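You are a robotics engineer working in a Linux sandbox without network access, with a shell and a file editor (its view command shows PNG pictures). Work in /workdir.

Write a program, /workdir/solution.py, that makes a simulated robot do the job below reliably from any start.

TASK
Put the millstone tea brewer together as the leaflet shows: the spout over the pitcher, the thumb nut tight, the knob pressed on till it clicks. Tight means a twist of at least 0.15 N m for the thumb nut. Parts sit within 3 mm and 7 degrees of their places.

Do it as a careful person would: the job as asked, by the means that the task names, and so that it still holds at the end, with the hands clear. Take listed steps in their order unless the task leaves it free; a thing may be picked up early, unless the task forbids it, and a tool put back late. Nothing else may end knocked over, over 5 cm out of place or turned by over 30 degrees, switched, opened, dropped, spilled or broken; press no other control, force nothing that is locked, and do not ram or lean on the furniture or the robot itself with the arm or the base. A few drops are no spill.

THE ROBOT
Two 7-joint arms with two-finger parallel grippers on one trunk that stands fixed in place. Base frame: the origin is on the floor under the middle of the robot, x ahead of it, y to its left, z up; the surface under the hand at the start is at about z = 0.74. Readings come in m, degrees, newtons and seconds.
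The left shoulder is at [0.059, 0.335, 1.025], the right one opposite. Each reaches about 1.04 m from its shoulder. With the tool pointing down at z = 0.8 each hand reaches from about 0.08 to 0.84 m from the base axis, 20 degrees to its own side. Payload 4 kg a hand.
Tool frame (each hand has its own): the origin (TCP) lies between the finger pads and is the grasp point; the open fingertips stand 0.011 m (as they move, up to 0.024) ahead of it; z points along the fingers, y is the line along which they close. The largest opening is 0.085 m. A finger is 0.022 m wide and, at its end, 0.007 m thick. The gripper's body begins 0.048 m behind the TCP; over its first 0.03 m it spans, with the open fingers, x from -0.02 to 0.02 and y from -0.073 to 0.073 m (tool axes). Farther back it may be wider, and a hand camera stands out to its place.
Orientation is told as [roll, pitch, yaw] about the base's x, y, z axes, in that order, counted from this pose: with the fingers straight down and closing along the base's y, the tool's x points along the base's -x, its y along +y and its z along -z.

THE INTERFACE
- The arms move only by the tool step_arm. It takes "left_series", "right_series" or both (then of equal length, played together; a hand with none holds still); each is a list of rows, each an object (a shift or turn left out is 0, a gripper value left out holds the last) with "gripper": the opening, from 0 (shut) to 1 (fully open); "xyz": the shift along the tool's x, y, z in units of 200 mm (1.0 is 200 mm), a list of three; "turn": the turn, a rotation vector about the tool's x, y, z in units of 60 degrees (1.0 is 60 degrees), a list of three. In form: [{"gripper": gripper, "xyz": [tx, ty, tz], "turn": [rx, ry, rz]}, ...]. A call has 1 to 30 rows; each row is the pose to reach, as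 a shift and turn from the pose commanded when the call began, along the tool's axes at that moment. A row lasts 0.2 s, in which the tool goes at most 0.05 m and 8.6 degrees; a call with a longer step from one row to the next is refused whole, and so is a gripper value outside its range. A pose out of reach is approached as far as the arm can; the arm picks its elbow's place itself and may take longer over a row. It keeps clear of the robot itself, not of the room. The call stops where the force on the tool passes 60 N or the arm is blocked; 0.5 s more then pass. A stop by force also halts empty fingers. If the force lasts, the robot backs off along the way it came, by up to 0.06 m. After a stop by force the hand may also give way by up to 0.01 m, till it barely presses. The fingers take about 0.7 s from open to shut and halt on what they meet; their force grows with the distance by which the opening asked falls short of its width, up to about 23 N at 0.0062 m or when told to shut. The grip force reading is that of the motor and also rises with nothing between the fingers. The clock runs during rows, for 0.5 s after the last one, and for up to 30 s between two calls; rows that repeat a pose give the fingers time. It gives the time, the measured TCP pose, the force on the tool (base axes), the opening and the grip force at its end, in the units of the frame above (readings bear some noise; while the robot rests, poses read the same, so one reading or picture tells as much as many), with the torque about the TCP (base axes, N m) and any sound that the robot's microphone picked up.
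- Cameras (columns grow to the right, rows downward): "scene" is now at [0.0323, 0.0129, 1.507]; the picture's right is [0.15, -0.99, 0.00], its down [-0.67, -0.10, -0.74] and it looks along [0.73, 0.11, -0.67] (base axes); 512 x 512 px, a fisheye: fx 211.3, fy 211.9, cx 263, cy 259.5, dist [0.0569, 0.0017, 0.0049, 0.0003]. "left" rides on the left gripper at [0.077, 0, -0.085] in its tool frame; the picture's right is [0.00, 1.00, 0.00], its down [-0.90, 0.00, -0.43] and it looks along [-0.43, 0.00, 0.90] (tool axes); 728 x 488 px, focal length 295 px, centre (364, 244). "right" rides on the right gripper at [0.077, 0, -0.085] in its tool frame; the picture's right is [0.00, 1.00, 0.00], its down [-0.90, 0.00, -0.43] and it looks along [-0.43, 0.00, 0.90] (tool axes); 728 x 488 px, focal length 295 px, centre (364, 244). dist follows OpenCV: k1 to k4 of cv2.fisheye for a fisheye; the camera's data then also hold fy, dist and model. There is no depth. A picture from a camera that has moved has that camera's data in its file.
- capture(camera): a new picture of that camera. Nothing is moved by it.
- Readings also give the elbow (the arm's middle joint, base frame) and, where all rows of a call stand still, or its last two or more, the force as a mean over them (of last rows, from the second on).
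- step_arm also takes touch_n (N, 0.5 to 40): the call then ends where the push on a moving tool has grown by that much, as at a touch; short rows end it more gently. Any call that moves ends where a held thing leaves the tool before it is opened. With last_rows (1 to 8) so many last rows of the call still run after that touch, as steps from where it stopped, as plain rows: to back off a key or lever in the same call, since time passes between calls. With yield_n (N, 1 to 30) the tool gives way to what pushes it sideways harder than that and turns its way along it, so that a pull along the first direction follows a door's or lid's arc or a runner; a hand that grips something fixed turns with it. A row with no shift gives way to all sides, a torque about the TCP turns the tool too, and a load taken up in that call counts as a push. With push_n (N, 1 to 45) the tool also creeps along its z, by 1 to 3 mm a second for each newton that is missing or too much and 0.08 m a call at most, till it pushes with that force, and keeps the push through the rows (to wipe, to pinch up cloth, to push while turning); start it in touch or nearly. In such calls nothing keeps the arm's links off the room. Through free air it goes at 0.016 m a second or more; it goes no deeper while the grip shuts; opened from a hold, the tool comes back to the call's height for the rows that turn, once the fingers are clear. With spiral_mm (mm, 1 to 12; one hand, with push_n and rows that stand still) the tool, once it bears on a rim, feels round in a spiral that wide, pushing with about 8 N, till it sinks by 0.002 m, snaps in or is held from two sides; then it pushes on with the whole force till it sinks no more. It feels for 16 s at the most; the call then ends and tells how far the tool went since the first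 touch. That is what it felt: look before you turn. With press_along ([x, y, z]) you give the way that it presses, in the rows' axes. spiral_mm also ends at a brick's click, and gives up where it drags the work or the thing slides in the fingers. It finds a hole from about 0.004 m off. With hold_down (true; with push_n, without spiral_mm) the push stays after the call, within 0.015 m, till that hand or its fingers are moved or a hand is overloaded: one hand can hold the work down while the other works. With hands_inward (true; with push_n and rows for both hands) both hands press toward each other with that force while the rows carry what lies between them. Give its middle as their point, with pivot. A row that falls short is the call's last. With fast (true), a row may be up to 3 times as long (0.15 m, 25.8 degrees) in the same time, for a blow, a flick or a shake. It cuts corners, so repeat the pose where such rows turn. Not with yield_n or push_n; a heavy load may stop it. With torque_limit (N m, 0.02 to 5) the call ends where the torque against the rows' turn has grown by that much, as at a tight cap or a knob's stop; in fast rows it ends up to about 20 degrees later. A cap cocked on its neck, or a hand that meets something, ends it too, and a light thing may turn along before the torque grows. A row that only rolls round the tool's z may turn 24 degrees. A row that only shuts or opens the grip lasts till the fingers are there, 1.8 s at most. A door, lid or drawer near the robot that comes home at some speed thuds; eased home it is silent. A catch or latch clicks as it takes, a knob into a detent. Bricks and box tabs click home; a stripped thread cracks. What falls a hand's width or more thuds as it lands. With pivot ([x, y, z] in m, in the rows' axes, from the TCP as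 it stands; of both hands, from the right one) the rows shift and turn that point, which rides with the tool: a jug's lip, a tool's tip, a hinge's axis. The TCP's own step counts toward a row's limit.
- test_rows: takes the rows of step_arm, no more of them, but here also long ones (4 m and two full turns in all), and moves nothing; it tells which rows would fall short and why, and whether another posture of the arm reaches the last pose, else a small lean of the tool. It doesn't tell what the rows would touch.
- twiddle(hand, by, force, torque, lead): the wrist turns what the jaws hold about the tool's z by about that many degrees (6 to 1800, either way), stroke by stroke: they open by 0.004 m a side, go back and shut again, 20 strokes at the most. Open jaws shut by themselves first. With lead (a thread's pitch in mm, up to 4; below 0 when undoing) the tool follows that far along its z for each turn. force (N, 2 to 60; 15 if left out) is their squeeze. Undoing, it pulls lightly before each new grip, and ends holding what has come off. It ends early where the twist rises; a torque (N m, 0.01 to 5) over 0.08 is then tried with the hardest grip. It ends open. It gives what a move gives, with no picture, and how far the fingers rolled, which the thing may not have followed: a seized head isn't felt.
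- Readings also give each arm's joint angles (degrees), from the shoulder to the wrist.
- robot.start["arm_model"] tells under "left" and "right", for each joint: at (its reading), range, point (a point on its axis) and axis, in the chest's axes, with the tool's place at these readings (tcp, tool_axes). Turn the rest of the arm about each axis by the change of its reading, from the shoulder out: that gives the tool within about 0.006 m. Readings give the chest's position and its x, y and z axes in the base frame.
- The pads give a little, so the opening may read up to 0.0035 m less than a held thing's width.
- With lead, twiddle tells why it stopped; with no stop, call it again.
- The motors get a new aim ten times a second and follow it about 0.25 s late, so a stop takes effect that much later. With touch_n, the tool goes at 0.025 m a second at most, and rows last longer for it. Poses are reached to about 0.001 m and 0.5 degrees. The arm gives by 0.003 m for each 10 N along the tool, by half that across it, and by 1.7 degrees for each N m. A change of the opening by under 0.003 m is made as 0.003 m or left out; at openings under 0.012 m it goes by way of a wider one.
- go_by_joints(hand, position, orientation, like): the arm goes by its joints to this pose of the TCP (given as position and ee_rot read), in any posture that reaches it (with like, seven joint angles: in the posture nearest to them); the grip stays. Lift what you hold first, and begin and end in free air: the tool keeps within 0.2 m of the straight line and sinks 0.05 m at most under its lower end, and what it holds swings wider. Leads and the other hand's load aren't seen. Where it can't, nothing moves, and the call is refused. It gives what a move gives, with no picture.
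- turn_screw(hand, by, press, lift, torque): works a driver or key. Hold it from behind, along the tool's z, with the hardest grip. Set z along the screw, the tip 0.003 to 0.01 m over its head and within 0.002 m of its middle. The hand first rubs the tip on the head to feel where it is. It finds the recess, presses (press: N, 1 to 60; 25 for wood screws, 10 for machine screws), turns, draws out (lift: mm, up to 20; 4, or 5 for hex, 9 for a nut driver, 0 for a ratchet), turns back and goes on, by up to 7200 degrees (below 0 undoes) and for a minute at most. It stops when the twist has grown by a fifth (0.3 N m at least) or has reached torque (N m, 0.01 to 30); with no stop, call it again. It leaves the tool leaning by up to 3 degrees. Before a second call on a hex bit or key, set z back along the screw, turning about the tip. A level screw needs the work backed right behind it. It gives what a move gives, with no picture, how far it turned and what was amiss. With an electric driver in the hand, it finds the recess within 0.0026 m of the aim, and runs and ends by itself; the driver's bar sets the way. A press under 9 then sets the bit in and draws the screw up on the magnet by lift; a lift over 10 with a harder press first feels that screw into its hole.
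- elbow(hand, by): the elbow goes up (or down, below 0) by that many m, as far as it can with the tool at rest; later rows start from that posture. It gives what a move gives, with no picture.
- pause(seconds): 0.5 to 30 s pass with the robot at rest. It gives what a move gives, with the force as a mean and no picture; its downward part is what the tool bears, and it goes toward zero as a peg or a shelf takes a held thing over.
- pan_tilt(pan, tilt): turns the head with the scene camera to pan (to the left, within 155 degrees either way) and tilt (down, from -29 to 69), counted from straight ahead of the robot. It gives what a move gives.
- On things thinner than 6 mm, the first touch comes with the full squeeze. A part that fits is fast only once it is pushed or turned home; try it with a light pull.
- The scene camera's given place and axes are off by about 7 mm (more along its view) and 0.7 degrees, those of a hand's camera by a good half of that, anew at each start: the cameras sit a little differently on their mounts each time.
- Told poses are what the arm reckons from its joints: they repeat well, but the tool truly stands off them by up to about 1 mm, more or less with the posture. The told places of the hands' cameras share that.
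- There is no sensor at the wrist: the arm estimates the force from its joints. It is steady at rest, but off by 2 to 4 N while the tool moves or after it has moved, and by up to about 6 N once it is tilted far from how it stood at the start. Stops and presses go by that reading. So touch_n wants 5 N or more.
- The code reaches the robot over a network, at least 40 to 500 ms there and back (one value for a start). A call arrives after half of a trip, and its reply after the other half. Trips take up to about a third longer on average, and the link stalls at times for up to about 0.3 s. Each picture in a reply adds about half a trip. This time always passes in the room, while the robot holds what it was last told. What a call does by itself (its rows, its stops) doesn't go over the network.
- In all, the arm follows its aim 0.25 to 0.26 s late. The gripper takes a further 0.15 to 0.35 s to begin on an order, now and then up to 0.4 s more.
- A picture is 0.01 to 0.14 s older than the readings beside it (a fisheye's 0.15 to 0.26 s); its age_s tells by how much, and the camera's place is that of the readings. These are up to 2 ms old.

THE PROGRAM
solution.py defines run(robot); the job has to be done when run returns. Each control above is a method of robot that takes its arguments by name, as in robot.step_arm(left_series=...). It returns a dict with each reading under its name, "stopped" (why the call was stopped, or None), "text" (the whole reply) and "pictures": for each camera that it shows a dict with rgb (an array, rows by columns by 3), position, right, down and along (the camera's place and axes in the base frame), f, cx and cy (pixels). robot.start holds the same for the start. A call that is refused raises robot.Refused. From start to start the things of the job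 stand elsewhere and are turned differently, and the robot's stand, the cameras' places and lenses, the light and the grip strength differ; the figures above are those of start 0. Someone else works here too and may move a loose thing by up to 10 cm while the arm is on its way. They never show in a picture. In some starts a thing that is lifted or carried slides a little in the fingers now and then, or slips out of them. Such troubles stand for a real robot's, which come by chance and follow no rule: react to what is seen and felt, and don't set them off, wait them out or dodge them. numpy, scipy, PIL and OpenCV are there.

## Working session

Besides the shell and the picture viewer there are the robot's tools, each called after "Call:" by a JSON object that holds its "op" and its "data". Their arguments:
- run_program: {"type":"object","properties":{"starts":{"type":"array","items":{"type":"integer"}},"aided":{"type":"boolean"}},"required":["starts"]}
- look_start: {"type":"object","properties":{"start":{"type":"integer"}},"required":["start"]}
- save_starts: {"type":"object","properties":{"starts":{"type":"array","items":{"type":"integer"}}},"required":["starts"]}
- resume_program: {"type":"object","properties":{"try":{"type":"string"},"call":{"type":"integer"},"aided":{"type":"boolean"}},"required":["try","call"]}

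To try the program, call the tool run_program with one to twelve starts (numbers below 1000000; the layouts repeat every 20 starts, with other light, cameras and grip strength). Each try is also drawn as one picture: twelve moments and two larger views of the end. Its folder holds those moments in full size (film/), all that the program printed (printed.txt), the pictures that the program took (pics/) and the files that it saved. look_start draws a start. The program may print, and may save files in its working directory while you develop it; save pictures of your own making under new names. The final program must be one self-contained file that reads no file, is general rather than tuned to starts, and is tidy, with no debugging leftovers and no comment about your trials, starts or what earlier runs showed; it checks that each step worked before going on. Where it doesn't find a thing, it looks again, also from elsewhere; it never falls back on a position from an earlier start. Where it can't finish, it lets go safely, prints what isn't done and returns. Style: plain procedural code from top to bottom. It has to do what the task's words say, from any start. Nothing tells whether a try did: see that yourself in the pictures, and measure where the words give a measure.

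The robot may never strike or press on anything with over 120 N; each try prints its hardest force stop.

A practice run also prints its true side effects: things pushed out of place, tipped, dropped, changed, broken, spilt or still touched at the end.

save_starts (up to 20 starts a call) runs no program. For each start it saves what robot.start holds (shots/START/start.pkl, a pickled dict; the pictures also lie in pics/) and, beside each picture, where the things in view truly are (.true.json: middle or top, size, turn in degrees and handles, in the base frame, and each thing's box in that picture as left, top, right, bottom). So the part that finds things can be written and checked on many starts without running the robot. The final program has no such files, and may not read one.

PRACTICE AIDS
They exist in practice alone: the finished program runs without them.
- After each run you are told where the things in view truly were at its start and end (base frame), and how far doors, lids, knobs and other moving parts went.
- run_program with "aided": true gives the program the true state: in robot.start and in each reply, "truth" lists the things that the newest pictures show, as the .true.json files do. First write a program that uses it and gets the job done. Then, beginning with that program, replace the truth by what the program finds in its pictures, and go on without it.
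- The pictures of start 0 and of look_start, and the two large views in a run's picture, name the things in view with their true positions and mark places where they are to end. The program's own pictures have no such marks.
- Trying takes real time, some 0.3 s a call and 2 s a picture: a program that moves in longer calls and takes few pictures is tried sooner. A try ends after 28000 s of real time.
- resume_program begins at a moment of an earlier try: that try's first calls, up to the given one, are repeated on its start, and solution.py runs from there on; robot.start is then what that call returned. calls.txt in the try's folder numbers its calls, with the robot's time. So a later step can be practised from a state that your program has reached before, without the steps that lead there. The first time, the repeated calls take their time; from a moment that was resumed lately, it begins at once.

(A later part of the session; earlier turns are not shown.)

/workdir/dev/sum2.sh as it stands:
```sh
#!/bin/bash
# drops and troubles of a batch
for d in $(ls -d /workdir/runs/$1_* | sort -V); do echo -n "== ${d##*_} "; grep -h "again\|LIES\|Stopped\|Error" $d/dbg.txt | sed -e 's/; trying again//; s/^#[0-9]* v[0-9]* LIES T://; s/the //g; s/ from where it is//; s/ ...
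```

Call:
{"op": "run_program", "data": {"starts": [0,1,2,3,4,6,7,8,10,11,12,13], "aided": true}}

```text
start 0: the program ran to its end; ended at 1772 s after 1141 calls; force stops 0; side effects: none; picture: runs/023_start0/film.png
truly, at the start (base frame, m): brewer base middle [0.609, 0.209, 0.749], turned 84.0 degrees; brewer pillar middle [0.592, 0.382, 0.788], turned -86.0 degrees; brewer pitcher middle [0.664, 0.419, 0.764], turned -160.0 degrees; brewer cup middle [0.429, -0.102, 0.754], turned -57.0 degrees; spouted mill bed middle [0.461, 0.381, 0.75], turned 63.0 degrees; nylon washer middle [0.45, 0.269, 0.768], turned 90.0 degrees; millstone bowl middle [0.629, 0.024, 0.771], turned -159.0 degrees; crank handle middle [0.382, 0.164, 0.766], turned -123.0 degrees; infuser basket middle [0.451, 0.102, 0.758], turned 68.0 degrees; millstone lid middle [0.549, -0.077, 0.752], turned 84.0 degrees; thumb nut middle [0.646, 0.233, 0.764], turned -99.0 degrees; lid knob middle [0.51, 0.021, 0.75], turned 69.0 degrees; parts holder middle [0.451, 0.227, 0.757], turned -90.0 degrees; oolong packet middle [0.535, -0.22, 0.757], turned -86.0 degrees; boxed cup pair middle [0.435, -0.22, 0.759], turned -90.0 degrees; boxed caddy middle [0.635, -0.22, 0.76], turned -86.0 degrees
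truly, at the end (base frame, m): 
truly, parts that move: shipping carton back bottom flap turns from 90 (shut) to 0 (open) degrees: 0 at the start, 0 to 0 on the way, 0 at the end; shipping carton front bottom flap turns from 90 (shut) to 0 (open) degrees: 0 at the start, 0 to 0 on the way, 0 at the end; shipping carton back wall turns from 90 (shut) to 0 (open) degrees: 178 at the start, 178 to 178 on the way, 178 at the end; shipping carton left bottom flap turns from 90 (shut) to 0 (open) degrees: 0 at the start, 0 to 0 on the way, 0 at the end; shipping carton left wall turns from 90 (shut) to 0 (open) degrees: 2 at the start, 2 to 2 on the way, 2 at the end
real 2543 cpu 391 done 10 Not done: knob JUDGE washer [-0.3 -0.4  0. ] y0 t180; knob [-123.3 -110.4 -168. ] y0 t180

start 1: the program ran to its end; ended at 1451 s after 1069 calls; force stops 0; side effects: none; picture: runs/023_start1/film.png
truly, at the start (base frame, m): brewer base middle [0.514, 0.036, 0.749], turned -37.0 degrees; brewer pillar middle [0.475, 0.243, 0.788], turned -151.0 degrees; brewer pitcher middle [0.416, 0.168, 0.764], turned -61.0 degrees; brewer cup middle [0.654, 0.061, 0.754], turned -47.0 degrees; spouted mill bed middle [0.303, 0.111, 0.75], turned 22.0 degrees; nylon washer middle [0.443, -0.053, 0.768], turned 120.0 degrees; millstone bowl middle [0.693, -0.035, 0.771], turned 133.0 degrees; crank handle middle [0.603, 0.085, 0.766], turned -133.0 degrees; infuser basket middle [0.637, -0.207, 0.758], turned -42.0 degrees; millstone lid middle [0.715, -0.137, 0.752], turned 44.0 degrees; thumb nut middle [0.34, 0.154, 0.746], turned -30.0 degrees; lid knob middle [0.359, 0.196, 0.75], turned -35.0 degrees; brewer leaflet middle [0.686, 0.198, 0.886], turned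 -45.0 degrees; parts holder middle [0.464, -0.09, 0.757], turned -60.0 degrees; boxed cup pair middle [0.746, -0.343, 0.759], turned -45.0 degrees; oolong packet middle [0.817, -0.272, 0.757], turned -41.0 degrees
truly, at the end (base frame, m): brewer base middle [0.514, 0.036, 0.749], turned -37.0 degrees; brewer pillar middle [0.462, 0.074, 0.796], turned -125.0 degrees; brewer pitcher middle [0.527, 0.027, 0.778], turned -129.0 degrees; brewer cup middle [0.578, -0.012, 0.768], turned -24.0 degrees; spouted mill bed middle [0.472, 0.068, 0.832], turned -35.0 degrees; millstone bowl middle [0.454, 0.081, 0.859], turned 144.0 degrees; millstone lid middle [0.462, 0.075, 0.904], turned 80.0 degrees; lid knob middle [0.359, 0.193, 0.75], turned 1.0 degrees
real 1803 cpu 167 done 10 Not done: knob JUDGE knob [-103.9  118.5 -168. ] y0 t180

start 2: the program ran to its end; ended at 4454 s after 710 calls; force stops 0; side effects: none; picture: runs/023_start2/film.png
truly, at the start (base frame, m): brewer base middle [0.508, 0.213, 0.749], turned -86.0 degrees; brewer pillar middle [0.606, 0.28, 0.788], turned -15.0 degrees; brewer pitcher middle [0.59, 0.404, 0.764], turned -26.0 degrees; brewer cup middle [0.608, 0.111, 0.754], turned 89.0 degrees; spouted mill bed middle [0.354, 0.39, 0.75], turned -83.0 degrees; nylon washer middle [0.397, 0.27, 0.768], turned 88.0 degrees; millstone bowl middle [0.567, -0.021, 0.771], turned 111.0 degrees; crank handle middle [0.415, 0.036, 0.766], turned -85.0 degrees; infuser basket middle [0.354, 0.104, 0.758], turned 105.0 degrees; millstone lid middle [0.37, -0.029, 0.752], turned 133.0 degrees; thumb nut middle [0.343, 0.209, 0.746], turned 146.0 degrees; lid knob middle [0.478, 0.403, 0.75], turned -117.0 degrees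; boxed caddy middle [0.585, -0.22, 0.76], turned -86.0 degrees; oolong packet middle [0.485, -0.22, 0.757], turned -86.0 degrees; parts holder middle [0.395, 0.228, 0.757], turned -92.0 degrees; brewer leaflet middle [0.722, 0.205, 0.886], turned -90.0 degrees
truly, at the end (base frame, m): brewer base middle [0.508, 0.213, 0.749], turned -86.0 degrees; brewer pillar middle [0.503, 0.277, 0.796], turned 2.0 degrees; brewer pitcher middle [0.509, 0.198, 0.778], turned -173.0 degrees; brewer cup middle [0.513, 0.134, 0.768], turned 162.0 degrees; spouted mill bed middle [0.503, 0.265, 0.832], turned -90.0 degrees; nylon washer middle [0.503, 0.277, 0.83], turned -127.0 degrees; millstone bowl middle [0.567, -0.021, 0.771], turned 111.0 degrees; infuser basket middle [0.354, 0.104, 0.758], turned 105.0 degrees; millstone lid middle [0.37, -0.029, 0.752], turned 133.0 degrees; thumb nut middle [0.503, 0.278, 0.839], turned -123.0 degrees; shipping carton back bottom flap middle [0.401, -0.565, 0.751], turned to 0.0 degrees (shut 90.0, open 0.0); shipping carton front bottom flap middle [0.401, -0.425, 0.742], turned to 0.0 degrees (shut 90.0, open 0.0); shipping carton back wall middle [0.485, -0.565, 0.751], turned to 178.0 degrees (shut 90.0, open 0.0); shipping carton left bottom flap middle [0.405, -0.395, 0.748], turned to 0.0 degrees (shut 90.0, open 0.0); red tape gun middle [0.479, -0.79, 0.769], turned 0.0 degrees; shipping carton left wall middle [0.485, -0.395, 0.748], turned to 2.0 degrees (shut 90.0, open 0.0)
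truly, parts that move: shipping carton back bottom flap turns from 90 (shut) to 0 (open) degrees: 0 at the start, 0 to 0 on the way, 0 at the end; shipping carton front bottom flap turns from 90 (shut) to 0 (open) degrees: 0 at the start, 0 to 0 on the way, 0 at the end; shipping carton back wall turns from 90 (shut) to 0 (open) degrees: 178 at the start, 178 to 178 on the way, 178 at the end; shipping carton left bottom flap turns from 90 (shut) to 0 (open) degrees: 0 at the start, 0 to 0 on the way, 0 at the end; shipping carton left wall turns from 90 (shut) to 0 (open) degrees: 2 at the start, 2 to 2 on the way, 2 at the end
real 5018 cpu 204 done 5 Not done: nut, bowl, basket, lid, handle, knob JUDGE nut [-0.5  1.2  0. ] y-0 t180; bowl [  67.6 -308.6  -88. ] y17 t0; basket [-149.5 -172.8 -122. ] y-0 t0; lid [-133.5 -305.8 -152. ] y-0 t0

start 3: the program ran to its end; ended at 1935 s after 1185 calls; force stops 1, the hardest at 62 N; side effects: none; picture: runs/023_start3/film.png
truly, at the start (base frame, m): brewer base middle [0.472, 0.119, 0.749], turned -91.0 degrees; brewer pillar middle [0.544, 0.282, 0.788], turned 49.0 degrees; brewer pitcher middle [0.466, 0.292, 0.764], turned -91.0 degrees; brewer cup middle [0.568, 0.044, 0.754], turned 90.0 degrees; spouted mill bed middle [0.296, 0.335, 0.75], turned -31.0 degrees; nylon washer middle [0.331, 0.204, 0.768], turned 89.0 degrees; millstone bowl middle [0.473, -0.063, 0.771], turned 162.0 degrees; crank handle middle [0.382, 0.039, 0.766], turned -169.0 degrees; infuser basket middle [0.312, 0.028, 0.758], turned -127.0 degrees; millstone lid middle [0.345, -0.145, 0.752], turned 30.0 degrees; thumb nut middle [0.411, 0.374, 0.746], turned -174.0 degrees; lid knob middle [0.396, -0.069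, 0.75], turned -8.0 degrees; brewer leaflet middle [0.675, 0.155, 0.886], turned -90.0 degrees; parts holder middle [0.33, 0.162, 0.757], turned -91.0 degrees; oolong packet middle [0.435, -0.27, 0.757], turned -86.0 degrees; boxed caddy middle [0.535, -0.27, 0.76], turned -86.0 degrees
truly, at the end (base frame, m): brewer base middle [0.474, 0.111, 0.749], turned -90.0 degrees; brewer pillar middle [0.473, 0.175, 0.796], turned 0.0 degrees; brewer pitcher middle [0.473, 0.096, 0.778], turned 176.0 degrees; brewer cup middle [0.474, 0.032, 0.768], turned 129.0 degrees; spouted mill bed middle [0.473, 0.163, 0.832], turned -90.0 degrees; millstone bowl middle [0.479, 0.184, 0.859], turned 55.0 degrees; crank handle middle [0.382, 0.039, 0.766], turned -169.0 degrees; infuser basket middle [0.394, 0.186, 0.766], turned -149.0 degrees; millstone lid middle [0.345, -0.145, 0.752], turned 30.0 degrees; lid knob middle [0.396, -0.069, 0.75], turned -8.0 degrees; shipping carton back bottom flap middle [0.351, -0.615, 0.751], turned to 0.0 degrees (shut 90.0, open 0.0); shipping carton front bottom flap middle [0.351, -0.475, 0.742], turned to 0.0 degrees (shut 90.0, open 0.0); shipping carton back wall middle [0.435, -0.615, 0.751], turned to 178.0 degrees (shut 90.0, open 0.0); shipping carton left bottom flap middle [0.355, -0.445, 0.748], turned to 0.0 degrees (shut 90.0, open 0.0); shipping carton middle [0.435, -0.475, 0.742], turned -90.0 degrees; shipping carton left wall middle [0.435, -0.445, 0.748], turned to 2.0 degrees (shut 90.0, open 0.0)
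truly, parts that move: shipping carton back bottom flap turns from 90 (shut) to 0 (open) degrees: 0 at the start, 0 to 0 on the way, 0 at the end; shipping carton front bottom flap turns from 90 (shut) to 0 (open) degrees: 0 at the start, 0 to 0 on the way, 0 at the end; shipping carton back wall turns from 90 (shut) to 0 (open) degrees: 178 at the start, 178 to 178 on the way, 178 at the end; shipping carton left bottom flap turns from 90 (shut) to 0 (open) degrees: 0 at the start, 0 to 0 on the way, 0 at the end; shipping carton left wall turns from 90 (shut) to 0 (open) degrees: 2 at the start, 2 to 2 on the way, 2 at the end
real 4106 cpu 1337 done 7 Not done: basket, lid, handle, knob JUDGE washer [-1.  0.  0.] y-0 t180; bowl [-1.6 -0.4  0. ] y-35 t0; basket [ -80.   11. -133.] y-0 t78; lid [-129. -320. -152.] y-0 t0

start 4: the program ran to its end; ended at 1513 s after 856 calls; force stops 0; side effects: none; picture: runs/023_start4/film.png
truly, at the start (base frame, m): brewer base middle [0.515, 0.205, 0.749], turned -90.0 degrees; brewer pillar middle [0.519, 0.366, 0.788], turned 160.0 degrees; brewer pitcher middle [0.598, 0.396, 0.764], turned 71.0 degrees; brewer cup middle [0.539, 0.037, 0.754], turned 16.0 degrees; spouted mill bed middle [0.403, 0.393, 0.75], turned 86.0 degrees; nylon washer middle [0.391, 0.273, 0.768], turned 86.0 degrees; millstone bowl middle [0.573, -0.057, 0.771], turned -106.0 degrees; crank handle middle [0.54, 0.433, 0.766], turned 135.0 degrees; infuser basket middle [0.403, 0.075, 0.758], turned 75.0 degrees; millstone lid middle [0.372, -0.038, 0.752], turned -137.0 degrees; thumb nut middle [0.322, 0.13, 0.746], turned 111.0 degrees; lid knob middle [0.607, 0.248, 0.75], turned 68.0 degrees; oolong packet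 middle [0.485, -0.22, 0.757], turned -86.0 degrees; boxed cup pair middle [0.385, -0.22, 0.759], turned -90.0 degrees; parts holder middle [0.388, 0.231, 0.757], turned -94.0 degrees; boxed caddy middle [0.585, -0.22, 0.76], turned -86.0 degrees
truly, at the end (base frame, m): brewer base middle [0.515, 0.205, 0.749], turned -90.0 degrees; brewer pillar middle [0.515, 0.269, 0.796], turned -179.0 degrees; brewer pitcher middle [0.515, 0.189, 0.778], turned 178.0 degrees; brewer cup middle [0.515, 0.126, 0.768], turned 25.0 degrees; spouted mill bed middle [0.516, 0.257, 0.832], turned -89.0 degrees; millstone bowl middle [0.516, 0.281, 0.859], turned 88.0 degrees; crank handle middle [0.517, 0.313, 0.894], turned 117.0 degrees; millstone lid middle [0.517, 0.268, 0.904], turned -98.0 degrees; lid knob middle [0.517, 0.268, 0.918], turned 95.0 degrees; shipping carton back bottom flap middle [0.401, -0.565, 0.751], turned to 0.0 degrees (shut 90.0, open 0.0); shipping carton front bottom flap middle [0.401, -0.425, 0.742], turned to 0.0 degrees (shut 90.0, open 0.0); shipping carton back wall middle [0.485, -0.565, 0.751], turned to 178.0 degrees (shut 90.0, open 0.0); shipping carton left bottom flap middle [0.405, -0.395, 0.748], turned to 0.0 degrees (shut 90.0, open 0.0); red tape gun middle [0.479, -0.79, 0.769], turned 0.0 degrees; shipping carton middle [0.485, -0.425, 0.742], turned -90.0 degrees; shipping carton left wall middle [0.485, -0.395, 0.748], turned to 2.0 degrees (shut 90.0, open 0.0)
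truly, parts that move: shipping carton back bottom flap turns from 90 (shut) to 0 (open) degrees: 0 at the start, 0 to 0 on the way, 0 at the end; shipping carton front bottom flap turns from 90 (shut) to 0 (open) degrees: 0 at the start, 0 to 0 on the way, 0 at the end; shipping carton back wall turns from 90 (shut) to 0 (open) degrees: 178 at the start, 178 to 178 on the way, 178 at the end; shipping carton left bottom flap turns from 90 (shut) to 0 (open) degrees: 0 at the start, 0 to 0 on the way, 0 at the end; shipping carton left wall turns from 90 (shut) to 0 (open) degrees: 2 at the start, 2 to 2 on the way, 2 at the end
real 1903 cpu 236 done 11 The brewer is put together. JUDGE ok

start 6: the program ran to its end; ended at 1112 s after 678 calls; force stops 1, the hardest at 64 N; side effects: none; picture: runs/023_start6/film.png
truly, at the start (base frame, m): brewer base middle [0.459, 0.028, 0.749], turned -94.0 degrees; brewer pillar middle [0.487, 0.181, 0.788], turned 0.0 degrees; brewer pitcher middle [0.503, 0.274, 0.764], turned 121.0 degrees; brewer cup middle [0.562, -0.102, 0.754], turned 88.0 degrees; spouted mill bed middle [0.347, 0.242, 0.75], turned 80.0 degrees; nylon washer middle [0.308, 0.109, 0.768], turned 102.0 degrees; millstone bowl middle [0.526, -0.225, 0.771], turned -124.0 degrees; crank handle middle [0.371, 0.138, 0.766], turned -13.0 degrees; infuser basket middle [0.321, -0.054, 0.758], turned 83.0 degrees; millstone lid middle [0.367, -0.15, 0.752], turned 1.0 degrees; thumb nut middle [0.429, 0.28, 0.746], turned -22.0 degrees; lid knob middle [0.418, -0.233, 0.75], turned -3.0 degrees; brewer leaflet middle [0.671, 0.031, 0.886], turned -90.0 degrees; boxed caddy middle [0.535, -0.37, 0.76], turned -86.0 degrees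; oolong packet middle [0.435, -0.37, 0.757], turned -86.0 degrees; boxed cup pair middle [0.335, -0.37, 0.759], turned -90.0 degrees
truly, at the end (base frame, m): brewer base middle [0.459, 0.028, 0.749], turned -94.0 degrees; brewer pillar middle [0.422, 0.16, 0.761], turned 104.0 degrees; brewer pitcher middle [0.458, 0.011, 0.778], turned 177.0 degrees; brewer cup middle [0.453, -0.052, 0.768], turned 134.0 degrees; spouted mill bed middle [0.511, 0.219, 0.75], turned -20.0 degrees; nylon washer middle [0.428, 0.217, 0.742], turned 162.0 degrees; millstone bowl middle [0.526, -0.225, 0.771], turned -124.0 degrees; crank handle middle [0.339, 0.161, 0.747], turned -38.0 degrees; infuser basket middle [0.321, -0.054, 0.758], turned 83.0 degrees; millstone lid middle [0.367, -0.15, 0.752], turned 1.0 degrees; thumb nut middle [0.422, 0.216, 0.751], turned 3.0 degrees; lid knob middle [0.418, -0.233, 0.75], turned -3.0 degrees; shipping carton front bottom flap middle [0.351, -0.575, 0.742], turned to 0.0 degrees (shut 90.0, open 0.0); shipping carton left bottom flap middle [0.355, -0.545, 0.748], turned to 0.0 degrees (shut 90.0, open 0.0); shipping carton back bottom flap middle [0.351, -0.715, 0.751], turned to 0.0 degrees (shut 90.0, open 0.0); shipping carton middle [0.435, -0.575, 0.742], turned -90.0 degrees
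truly, parts that move: shipping carton front bottom flap turns from 90 (shut) to 0 (open) degrees: 0 at the start, 0 to 0 on the way, 0 at the end; shipping carton left bottom flap turns from 90 (shut) to 0 (open) degrees: 0 at the start, 0 to 0 on the way, 0 at the end; shipping carton back bottom flap turns from 90 (shut) to 0 (open) degrees: 0 at the start, 0 to 0 on the way, 0 at the end; shipping carton left wall turns from 90 (shut) to 0 (open) degrees: 2 at the start, 2 to 2 on the way, 2 at the end
real 1408 cpu 202 done 5 Not done: nut, bowl, basket, lid, handle, knob JUDGE pillar [-41.5  68.2 -15. ] y18 t90; bed [ 35.9 131.4 -82. ] y74 t0; washer [-35.5 125.2 -88. ] y-0 t180; nut [-41.5 124.2 -88. ] y0 t0

start 7: the program ran to its end; ended at 606 s after 342 calls; force stops 0; side effects: none; picture: runs/023_start7/film.png
truly, at the start (base frame, m): brewer base middle [0.405, 0.217, 0.749], turned -88.0 degrees; brewer pillar middle [0.503, 0.25, 0.788], turned 43.0 degrees; brewer pitcher middle [0.426, 0.401, 0.764], turned -149.0 degrees; brewer cup middle [0.466, 0.048, 0.754], turned 101.0 degrees; spouted mill bed middle [0.291, 0.409, 0.75], turned 90.0 degrees; nylon washer middle [0.299, 0.308, 0.768], turned 93.0 degrees; millstone bowl middle [0.477, -0.05, 0.771], turned 74.0 degrees; crank handle middle [0.296, 0.173, 0.766], turned 86.0 degrees; infuser basket middle [0.288, 0.111, 0.758], turned -27.0 degrees; millstone lid middle [0.389, 0.021, 0.752], turned 0.0 degrees; thumb nut middle [0.279, 0.026, 0.746], turned 48.0 degrees; lid knob middle [0.331, -0.009, 0.75], turned 0.0 degrees; boxed caddy middle [0.485, -0.22, 0.76], turned -86.0 degrees; oolong packet middle [0.385, -0.22, 0.757], turned -86.0 degrees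; brewer leaflet middle [0.626, 0.17, 0.886], turned -91.0 degrees; parts holder middle [0.301, 0.266, 0.757], turned -87.0 degrees
truly, at the end (base frame, m): brewer base middle [0.405, 0.217, 0.749], turned -88.0 degrees; brewer pillar middle [0.403, 0.282, 0.796], turned 91.0 degrees; brewer pitcher middle [0.288, 0.308, 0.771], turned -155.0 degrees; brewer cup middle [0.466, 0.048, 0.754], turned 101.0 degrees; spouted mill bed middle [0.291, 0.409, 0.75], turned 90.0 degrees; nylon washer middle [0.249, 0.281, 0.768], turned 84.0 degrees; millstone bowl middle [0.477, -0.05, 0.771], turned 74.0 degrees; infuser basket middle [0.288, 0.111, 0.758], turned -27.0 degrees; millstone lid middle [0.389, 0.021, 0.752], turned 0.0 degrees; thumb nut middle [0.279, 0.026, 0.746], turned 48.0 degrees; shipping carton back bottom flap middle [0.301, -0.565, 0.751], turned to 0.0 degrees (shut 90.0, open 0.0); shipping carton back wall middle [0.385, -0.565, 0.751], turned to 178.0 degrees (shut 90.0, open 0.0); shipping carton front bottom flap middle [0.301, -0.425, 0.742], turned to 0.0 degrees (shut 90.0, open 0.0); shipping carton left bottom flap middle [0.305, -0.395, 0.748], turned to 0.0 degrees (shut 90.0, open 0.0); red tape gun middle [0.379, -0.79, 0.769], turned 0.0 degrees; shipping carton back top flap middle [0.469, -0.565, 0.751], turned to 0.0 degrees (shut 90.0, open 0.0)
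truly, parts that move: shipping carton back bottom flap turns from 90 (shut) to 0 (open) degrees: 0 at the start, 0 to 0 on the way, 0 at the end; shipping carton back wall turns from 90 (shut) to 0 (open) degrees: 178 at the start, 178 to 178 on the way, 178 at the end; shipping carton front bottom flap turns from 90 (shut) to 0 (open) degrees: 0 at the start, 0 to 0 on the way, 0 at the end; shipping carton left bottom flap turns from 90 (shut) to 0 (open) degrees: 0 at the start, 0 to 0 on the way, 0 at the end; shipping carton back top flap turns from 90 (shut) to 0 (open) degrees: 0 at the start, 0 to 0 on the way, 0 at the end; shipping carton left wall turns from 90 (shut) to 0 (open) degrees: 2 at the start, 2 to 2 on the way, 2 at the end; shipping carton left top flap turns from 90 (shut) to 0 (open) degrees: 0 at the start, 0 to 0 on the way, 0 at the end
real 2608 cpu 1078 done 1 Not done: pitcher, cup, bed, washer, nut, bowl, basket, lid, JUDGE pitcher [-117.6  107.   -17. ] y23 t28; cup [ 58.2 -89.  -14. ] y-0 t0; bed [-111.8  115.6  -82. ] y178 t0; washer [-153.8    0.   -62. ] y-0 t0

start 8: the program ran to its end; ended at 1068 s after 700 calls; force stops 0; side effects: none; picture: runs/023_start8/film.png
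truly, at the start (base frame, m): brewer base middle [0.387, 0.134, 0.749], turned -94.0 degrees; brewer pillar middle [0.397, 0.335, 0.788], turned -93.0 degrees; brewer pitcher middle [0.504, 0.326, 0.764], turned -98.0 degrees; brewer cup middle [0.492, 0.005, 0.754], turned 167.0 degrees; spouted mill bed middle [0.28, 0.354, 0.75], turned 86.0 degrees; nylon washer middle [0.286, 0.248, 0.768], turned 64.0 degrees; millstone bowl middle [0.529, -0.115, 0.771], turned -20.0 degrees; crank handle middle [0.477, 0.19, 0.766], turned -137.0 degrees; infuser basket middle [0.275, 0.057, 0.758], turned 72.0 degrees; millstone lid middle [0.415, -0.129, 0.752], turned -154.0 degrees; thumb nut middle [0.271, -0.043, 0.746], turned 149.0 degrees; lid knob middle [0.496, 0.264, 0.75], turned -20.0 degrees; brewer leaflet middle [0.625, 0.155, 0.886], turned -90.0 degrees; boxed caddy middle [0.485, -0.27, 0.76], turned -86.0 degrees; oolong packet middle [0.385, -0.27, 0.757], turned -86.0 degrees; boxed cup pair middle [0.285, -0.27, 0.759], turned -90.0 degrees
truly, at the end (base frame, m): brewer base middle [0.387, 0.134, 0.749], turned -94.0 degrees; brewer pitcher middle [0.386, 0.118, 0.778], turned 176.0 degrees; brewer cup middle [0.381, 0.054, 0.768], turned -157.0 degrees; spouted mill bed middle [0.391, 0.186, 0.832], turned -92.0 degrees; millstone bowl middle [0.393, 0.209, 0.859], turned 86.0 degrees; crank handle middle [0.395, 0.241, 0.894], turned -157.0 degrees; millstone lid middle [0.392, 0.198, 0.904], turned -119.0 degrees; lid knob middle [0.392, 0.198, 0.918], turned -32.0 degrees; shipping carton back bottom flap middle [0.301, -0.615, 0.751], turned to 0.0 degrees (shut 90.0, open 0.0); shipping carton back wall middle [0.385, -0.615, 0.751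], turned to 178.0 degrees (shut 90.0, open 0.0); shipping carton front bottom flap middle [0.301, -0.475, 0.742], turned to 0.0 degrees (shut 90.0, open 0.0); shipping carton left bottom flap middle [0.305, -0.445, 0.748], turned to 0.0 degrees (shut 90.0, open 0.0); shipping carton middle [0.385, -0.475, 0.742], turned -90.0 degrees; shipping carton left wall middle [0.385, -0.445, 0.748], turned to 2.0 degrees (shut 90.0, open 0.0); shipping carton back top flap middle [0.469, -0.615, 0.751], turned to 0.0 degrees (shut 90.0, open 0.0); red tape gun middle [0.379, -0.84, 0.769], turned 0.0 degrees
truly, parts that move: shipping carton back bottom flap turns from 90 (shut) to 0 (open) degrees: 0 at the start, 0 to 0 on the way, 0 at the end; shipping carton back wall turns from 90 (shut) to 0 (open) degrees: 178 at the start, 178 to 178 on the way, 178 at the end; shipping carton front bottom flap turns from 90 (shut) to 0 (open) degrees: 0 at the start, 0 to 0 on the way, 0 at the end; shipping carton left bottom flap turns from 90 (shut) to 0 (open) degrees: 0 at the start, 0 to 0 on the way, 0 at the end; shipping carton left wall turns from 90 (shut) to 0 (open) degrees: 2 at the start, 2 to 2 on the way, 2 at the end; shipping carton back top flap turns from 90 (shut) to 0 (open) degrees: 0 at the start, 0 to 0 on the way, 0 at the end
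real 1376 cpu 110 done 11 The brewer is put together. JUDGE ok

start 10: the program ran to its end; ended at 1955 s after 1145 calls; force stops 0; side effects: none; picture: runs/023_start10/film.png
truly, at the start (base frame, m): brewer base middle [0.554, 0.023, 0.749], turned -84.0 degrees; brewer pillar middle [0.661, 0.075, 0.788], turned 135.0 degrees; brewer pitcher middle [0.654, 0.265, 0.764], turned -134.0 degrees; brewer cup middle [0.636, -0.14, 0.754], turned 95.0 degrees; spouted mill bed middle [0.48, 0.235, 0.75], turned 77.0 degrees; nylon washer middle [0.44, 0.107, 0.768], turned 93.0 degrees; millstone bowl middle [0.553, -0.233, 0.771], turned 18.0 degrees; crank handle middle [0.652, -0.053, 0.766], turned -51.0 degrees; infuser basket middle [0.424, -0.065, 0.758], turned 68.0 degrees; millstone lid middle [0.452, -0.238, 0.752], turned -19.0 degrees; thumb nut middle [0.633, 0.199, 0.746], turned -110.0 degrees; lid knob middle [0.585, 0.199, 0.75], turned -1.0 degrees; oolong packet middle [0.535, -0.37, 0.757], turned -86.0 degrees; boxed cup pair middle [0.435, -0.37, 0.759], turned -90.0 degrees; parts holder middle [0.442, 0.065, 0.757], turned -87.0 degrees; brewer leaflet middle [0.775, 0.055, 0.886], turned -90.0 degrees
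truly, at the end (base frame, m): brewer base middle [0.554, 0.023, 0.749], turned -84.0 degrees; brewer pillar middle [0.547, 0.087, 0.796], turned -174.0 degrees; brewer pitcher middle [0.556, 0.007, 0.778], turned -178.0 degrees; brewer cup middle [0.563, -0.057, 0.768], turned 61.0 degrees; spouted mill bed middle [0.548, 0.075, 0.832], turned -85.0 degrees; millstone bowl middle [0.545, 0.098, 0.859], turned 93.0 degrees; crank handle middle [0.543, 0.13, 0.894], turned -45.0 degrees; infuser basket middle [0.545, 0.086, 0.88], turned -44.0 degrees; millstone lid middle [0.545, 0.086, 0.904], turned 8.0 degrees; lid knob middle [0.545, 0.086, 0.918], turned -17.0 degrees; shipping carton front bottom flap middle [0.451, -0.575, 0.742], turned to 0.0 degrees (shut 90.0, open 0.0); shipping carton left bottom flap middle [0.455, -0.545, 0.748], turned to 0.0 degrees (shut 90.0, open 0.0); shipping carton back bottom flap middle [0.451, -0.715, 0.751], turned to 0.0 degrees (shut 90.0, open 0.0); boxed cup pair middle [0.435, -0.37, 0.759], turned -90.0 degrees; shipping carton middle [0.535, -0.575, 0.742], turned -90.0 degrees; shipping carton left wall middle [0.535, -0.545, 0.748], turned to 2.0 degrees (shut 90.0, open 0.0)
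truly, parts that move: shipping carton front bottom flap turns from 90 (shut) to 0 (open) degrees: 0 at the start, 0 to 0 on the way, 0 at the end; shipping carton left bottom flap turns from 90 (shut) to 0 (open) degrees: 0 at the start, 0 to 0 on the way, 0 at the end; shipping carton back bottom flap turns from 90 (shut) to 0 (open) degrees: 0 at the start, 0 to 0 on the way, 0 at the end; shipping carton left top flap turns from 90 (shut) to 0 (open) degrees: 0 at the start, 0 to 0 on the way, 0 at the end; shipping carton left wall turns from 90 (shut) to 0 (open) degrees: 2 at the start, 2 to 2 on the way, 2 at the end; shipping carton back wall turns from 90 (shut) to 0 (open) degrees: 178 at the start, 178 to 178 on the way, 178 at the end
real 2844 cpu 477 done 11 The brewer is put together. JUDGE washer [-0.3  0.4  0. ] y0 t180; basket [-2.3 -0.6  0. ] y0 t0; lid [-2.3 -0.6  0. ] y0 t0; knob [-2.3 -0.6  0. ] y0 t0

start 11: the program ran to its end; ended at 1273 s after 570 calls; force stops 0; side effects: none; picture: runs/023_start11/film.png
truly, at the start (base frame, m): brewer base middle [0.44, 0.096, 0.749], turned -97.0 degrees; brewer pillar middle [0.476, 0.305, 0.788], turned -164.0 degrees; brewer pitcher middle [0.555, 0.295, 0.764], turned 2.0 degrees; brewer cup middle [0.565, 0.024, 0.754], turned 87.0 degrees; spouted mill bed middle [0.338, 0.311, 0.75], turned -177.0 degrees; millstone bowl middle [0.404, -0.092, 0.771], turned 81.0 degrees; crank handle middle [0.533, 0.103, 0.766], turned 153.0 degrees; infuser basket middle [0.405, -0.198, 0.758], turned -161.0 degrees; millstone lid middle [0.312, -0.041, 0.752], turned -91.0 degrees; thumb nut middle [0.432, 0.078, 0.76], turned -35.0 degrees; lid knob middle [0.48, -0.168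, 0.75], turned -77.0 degrees; brewer leaflet middle [0.675, 0.105, 0.886], turned -90.0 degrees; boxed caddy middle [0.535, -0.32, 0.76], turned -86.0 degrees; oolong packet middle [0.435, -0.32, 0.757], turned -86.0 degrees; boxed cup pair middle [0.335, -0.32, 0.759], turned -90.0 degrees; parts holder middle [0.318, 0.167, 0.757], turned -94.0 degrees
truly, at the end (base frame, m): brewer base middle [0.44, 0.096, 0.749], turned -97.0 degrees; brewer pillar middle [0.448, 0.16, 0.796], turned 173.0 degrees; brewer pitcher middle [0.439, 0.08, 0.778], turned 175.0 degrees; brewer cup middle [0.431, 0.016, 0.768], turned 88.0 degrees; spouted mill bed middle [0.447, 0.147, 0.832], turned -97.0 degrees; millstone bowl middle [0.45, 0.171, 0.859], turned 83.0 degrees; crank handle middle [0.533, 0.103, 0.766], turned 153.0 degrees; infuser basket middle [0.362, 0.141, 0.766], turned -99.0 degrees; millstone lid middle [0.312, -0.041, 0.752], turned -91.0 degrees; lid knob middle [0.48, -0.168, 0.75], turned -77.0 degrees; shipping carton back bottom flap middle [0.351, -0.665, 0.751], turned to 0.0 degrees (shut 90.0, open 0.0); shipping carton front bottom flap middle [0.351, -0.525, 0.742], turned to 0.0 degrees (shut 90.0, open 0.0); shipping carton left bottom flap middle [0.355, -0.495, 0.748], turned to 0.0 degrees (shut 90.0, open 0.0); shipping carton back wall middle [0.435, -0.665, 0.751], turned to 178.0 degrees (shut 90.0, open 0.0); shipping carton middle [0.435, -0.525, 0.742], turned -90.0 degrees; shipping carton left wall middle [0.435, -0.495, 0.748], turned to 2.0 degrees (shut 90.0, open 0.0)
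truly, parts that move: shipping carton back bottom flap turns from 90 (shut) to 0 (open) degrees: 0 at the start, 0 to 0 on the way, 0 at the end; shipping carton front bottom flap turns from 90 (shut) to 0 (open) degrees: 0 at the start, 0 to 0 on the way, 0 at the end; shipping carton left bottom flap turns from 90 (shut) to 0 (open) degrees: 0 at the start, 0 to 0 on the way, 0 at the end; shipping carton back wall turns from 90 (shut) to 0 (open) degrees: 178 at the start, 178 to 178 on the way, 178 at the end; shipping carton left wall turns from 90 (shut) to 0 (open) degrees: 2 at the start, 2 to 2 on the way, 2 at the end; shipping carton back top flap turns from 90 (shut) to 0 (open) degrees: 0 at the start, 0 to 0 on the way, 0 at the end
real 3605 cpu 1122 done 7 Not done: basket, lid, handle, knob JUDGE basket [ -85.8  -18.5 -128. ] y-0 t78; lid [-135.8 -200.5 -152. ] y-0 t0; handle [  79.8 -100.2 -128. ] y0 t0; knob [  32.2 -327.5 -168. ] y-0 t0

start 12: the program ran to its end; ended at 2344 s after 1264 calls; force stops 0; side effects: none; picture: runs/023_start12/film.png
truly, at the start (base frame, m): brewer base middle [0.443, -0.018, 0.749], turned -88.0 degrees; brewer pillar middle [0.451, 0.192, 0.788], turned -145.0 degrees; brewer pitcher middle [0.552, 0.128, 0.764], turned 178.0 degrees; brewer cup middle [0.564, -0.149, 0.754], turned 100.0 degrees; spouted mill bed middle [0.322, 0.221, 0.75], turned -51.0 degrees; nylon washer middle [0.33, 0.048, 0.768], turned 103.0 degrees; millstone bowl middle [0.438, -0.219, 0.771], turned 41.0 degrees; crank handle middle [0.278, -0.075, 0.766], turned -10.0 degrees; infuser basket middle [0.333, -0.278, 0.758], turned -87.0 degrees; millstone lid middle [0.308, -0.135, 0.752], turned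 163.0 degrees; thumb nut middle [0.408, 0.02, 0.764], turned -59.0 degrees; lid knob middle [0.485, 0.137, 0.75], turned -5.0 degrees; brewer leaflet middle [0.676, -0.001, 0.886], turned -89.0 degrees; parts holder middle [0.34, 0.007, 0.757], turned -77.0 degrees; oolong packet middle [0.435, -0.42, 0.757], turned -86.0 degrees; boxed caddy middle [0.535, -0.42, 0.76], turned -86.0 degrees
truly, at the end (base frame, m): brewer base middle [0.443, -0.018, 0.749], turned -88.0 degrees; brewer pitcher middle [0.443, -0.035, 0.778], turned -178.0 degrees; brewer cup middle [0.445, -0.098, 0.768], turned 153.0 degrees; spouted mill bed middle [0.441, 0.034, 0.832], turned -87.0 degrees; millstone bowl middle [0.441, 0.057, 0.859], turned 92.0 degrees; millstone lid middle [0.442, 0.046, 0.904], turned -175.0 degrees; shipping carton left bottom flap middle [0.355, -0.595, 0.748], turned to 0.0 degrees (shut 90.0, open 0.0); shipping carton front bottom flap middle [0.351, -0.625, 0.742], turned to 0.0 degrees (shut 90.0, open 0.0); shipping carton back bottom flap middle [0.351, -0.765, 0.751], turned to 0.0 degrees (shut 90.0, open 0.0); boxed cup pair middle [0.335, -0.42, 0.759], turned -90.0 degrees; shipping carton left wall middle [0.435, -0.595, 0.748], turned to 2.0 degrees (shut 90.0, open 0.0); shipping carton back wall middle [0.435, -0.765, 0.751], turned to 178.0 degrees (shut 90.0, open 0.0); oolong packet middle [0.435, -0.42, 0.757], turned -86.0 degrees; shipping carton left top flap middle [0.515, -0.595, 0.748], turned to 0.0 degrees (shut 90.0, open 0.0); shipping carton front top flap middle [0.519, -0.625, 0.742], turned to 0.0 degrees (shut 90.0, open 0.0); shipping carton back top flap middle [0.519, -0.765, 0.751], turned to 0.0 degrees (shut 90.0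, open 0.0)
truly, parts that move: shipping carton left bottom flap turns from 90 (shut) to 0 (open) degrees: 0 at the start, 0 to 0 on the way, 0 at the end; shipping carton front bottom flap turns from 90 (shut) to 0 (open) degrees: 0 at the start, 0 to 0 on the way, 0 at the end; shipping carton back bottom flap turns from 90 (shut) to 0 (open) degrees: 0 at the start, 0 to 0 on the way, 0 at the end; shipping carton left wall turns from 90 (shut) to 0 (open) degrees: 2 at the start, 2 to 2 on the way, 2 at the end; shipping carton back wall turns from 90 (shut) to 0 (open) degrees: 178 at the start, 178 to 178 on the way, 178 at the end; shipping carton left top flap turns from 90 (shut) to 0 (open) degrees: 0 at the start, 0 to 0 on the way, 0 at the end; shipping carton front top flap turns from 90 (shut) to 0 (open) degrees: 0 at the start, 0 to 0 on the way, 0 at the end; shipping carton back top flap turns from 90 (shut) to 0 (open) degrees: 0 at the start, 0 to 0 on the way, 0 at the end
real 3364 cpu 638 done 9 Not done: handle, knob JUDGE handle [-254.2 -106.9 -824. ] y-0 t89; knob [-124.8   90.  -168. ] y0 t180

start 13: the program ran to its end; ended at 1268 s after 688 calls; force stops 0; side effects: none; picture: runs/023_start13/film.png
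truly, at the start (base frame, m): brewer base middle [0.406, 0.099, 0.749], turned -87.0 degrees; brewer pillar middle [0.505, 0.314, 0.788], turned 107.0 degrees; brewer pitcher middle [0.417, 0.266, 0.764], turned 159.0 degrees; brewer cup middle [0.446, -0.068, 0.754], turned -103.0 degrees; spouted mill bed middle [0.297, 0.3, 0.75], turned 0.0 degrees; nylon washer middle [0.309, 0.132, 0.768], turned 93.0 degrees; millstone bowl middle [0.373, -0.162, 0.771], turned -23.0 degrees; crank handle middle [0.326, -0.002, 0.766], turned 171.0 degrees; infuser basket middle [0.27, -0.043, 0.758], turned -92.0 degrees; millstone lid middle [0.23, -0.143, 0.752], turned 5.0 degrees; thumb nut middle [0.232, 0.171, 0.746], turned -93.0 degrees; lid knob middle [0.487, 0.243, 0.75], turned -45.0 degrees; boxed caddy middle [0.485, -0.32, 0.76], turned -86.0 degrees; brewer leaflet middle [0.616, 0.057, 0.886], turned -86.0 degrees; oolong packet middle [0.385, -0.32, 0.757], turned -86.0 degrees; parts holder middle [0.311, 0.09, 0.757], turned -87.0 degrees
truly, at the end (base frame, m): brewer base middle [0.406, 0.098, 0.749], turned -87.0 degrees; brewer pitcher middle [0.406, 0.082, 0.778], turned -177.0 degrees; brewer cup middle [0.409, 0.018, 0.768], turned -100.0 degrees; spouted mill bed middle [0.403, 0.15, 0.832], turned -86.0 degrees; millstone bowl middle [0.402, 0.174, 0.859], turned 94.0 degrees; crank handle middle [0.326, -0.002, 0.766], turned 171.0 degrees; infuser basket middle [0.304, -0.053, 0.766], turned -109.0 degrees; millstone lid middle [0.23, -0.143, 0.752], turned 5.0 degrees; lid knob middle [0.24, 0.029, 0.75], turned 44.0 degrees; shipping carton back bottom flap middle [0.301, -0.665, 0.751], turned to 0.0 degrees (shut 90.0, open 0.0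); shipping carton front bottom flap middle [0.301, -0.525, 0.742], turned to 0.0 degrees (shut 90.0, open 0.0); shipping carton left bottom flap middle [0.305, -0.495, 0.748], turned to 0.0 degrees (shut 90.0, open 0.0); shipping carton back wall middle [0.385, -0.665, 0.751], turned to 178.0 degrees (shut 90.0, open 0.0); shipping carton left wall middle [0.385, -0.495, 0.748], turned to 2.0 degrees (shut 90.0, open 0.0); shipping carton back top flap middle [0.469, -0.665, 0.751], turned to 0.0 degrees (shut 90.0, open 0.0); shipping carton left top flap middle [0.465, -0.495, 0.748], turned to 0.0 degrees (shut 90.0, open 0.0)
truly, parts that move: shipping carton back bottom flap turns from 90 (shut) to 0 (open) degrees: 0 at the start, 0 to 0 on the way, 0 at the end; shipping carton front bottom flap turns from 90 (shut) to 0 (open) degrees: 0 at the start, 0 to 0 on the way, 0 at the end; shipping carton left bottom flap turns from 90 (shut) to 0 (open) degrees: 0 at the start, 0 to 0 on the way, 0 at the end; shipping carton back wall turns from 90 (shut) to 0 (open) degrees: 178 at the start, 178 to 178 on the way, 178 at the end; shipping carton back top flap turns from 90 (shut) to 0 (open) degrees: 0 at the start, 0 to 0 on the way, 0 at the end; shipping carton left wall turns from 90 (shut) to 0 (open) degrees: 2 at the start, 2 to 2 on the way, 2 at the end; shipping carton left top flap turns from 90 (shut) to 0 (open) degrees: 0 at the start, 0 to 0 on the way, 0 at the end
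real 3631 cpu 1195 done 7 Not done: basket, lid, handle, knob JUDGE basket [ -98.7 -214.9 -137. ] y-0 t78; lid [-172.7 -304.9 -152. ] y0 t0; handle [ -74.3 -207.9 -128. ] y0 t0; knob [-162.7 -132.9 -168. ] y-0 t0
```

```bash
cd /workdir; dev/sum2.sh 023 45 | sed 's/[a-z]* slipped;//g'
```

```text
== start0 pillar [592 382 740] t0;washer [489 251 740] t180;bowl [678 44 734] t53;knob [554 71 740] t180;Stopped: knob could not be placed;
== start1 pillar [462 74 748] t0;pitcher [527 27 754] t0;lid [626 -87 740] t0;knob [351 185 738] t150;Stopped: knob could not be placed;
== start2 cup [580 151 724] t52;nut [437 254 740] t180;#472 step_arm {'push_n': 7, 'spiral_mm': 2.5};7 nut does not come tight;Stopped: nut could not be placed;
== start3 pitcher is not where it was;pitcher [442 129 758] t0;washer [405 221 740] t0;4 right hand has no clear way;2 bowl [390 138 740] t0;8 fingers met something beside basket;Stopped: basket could not be placed;
== start4 pillar [474 250 758] t90;pitcher [602 393 740] t0;nut [502 285 827] t15;lid [408 98 740] t0;
== start6 pitcher [446 135 758] t0;nut [423 132 758] t0;fingers met something beside nut;washer is not where it was;handle [339 161 737] t89;2 fingers met something beside nut;2 washer is not where it was;Stopped: nut could not be placed;
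== start7 pillar [385 285 758] t0;pitcher [288 308 737] t28;Stopped: pitcher is nowhere in sight;
== start8 handle [495 109 740] t0;pillar [391 198 748] t0;pitcher [503 326 740] t0;basket [392 198 862] t0;
== start10 #71 step_arm {'push_n': 7, 'spiral_mm': 2.5} ;pitcher [611 236 740] t0;fingers did not close on washer;washer [472 68 736] t137;washer is not where it was;bowl [481 -24 733] t101;basket is not where it was;basket [481 38 737] t153;basket has swung in fingers;#913 step_arm {'push_n': 7, 'spiral_mm': 2.5};basket does not sit right;
== start11 pillar [477 305 740] t0;pitcher is not where it was;cup [539 31 740] t0;basket [362 141 734] t78;Stopped: basket is nowhere in sight;
== start12 nut [408 20 758] t0;knob [320 126 740] t180;#175 step_arm {'push_n': 7, 'spiral_mm': 2.5};bowl [366 -1 738] t90;handle [185 -17 44] t89;Stopped: handle is nowhere in sight;
== start13 pillar [513 185 736] t69;bed [335 240 740] t0;basket [304 -53 725] t78;Stopped: basket is nowhere in sight;
```

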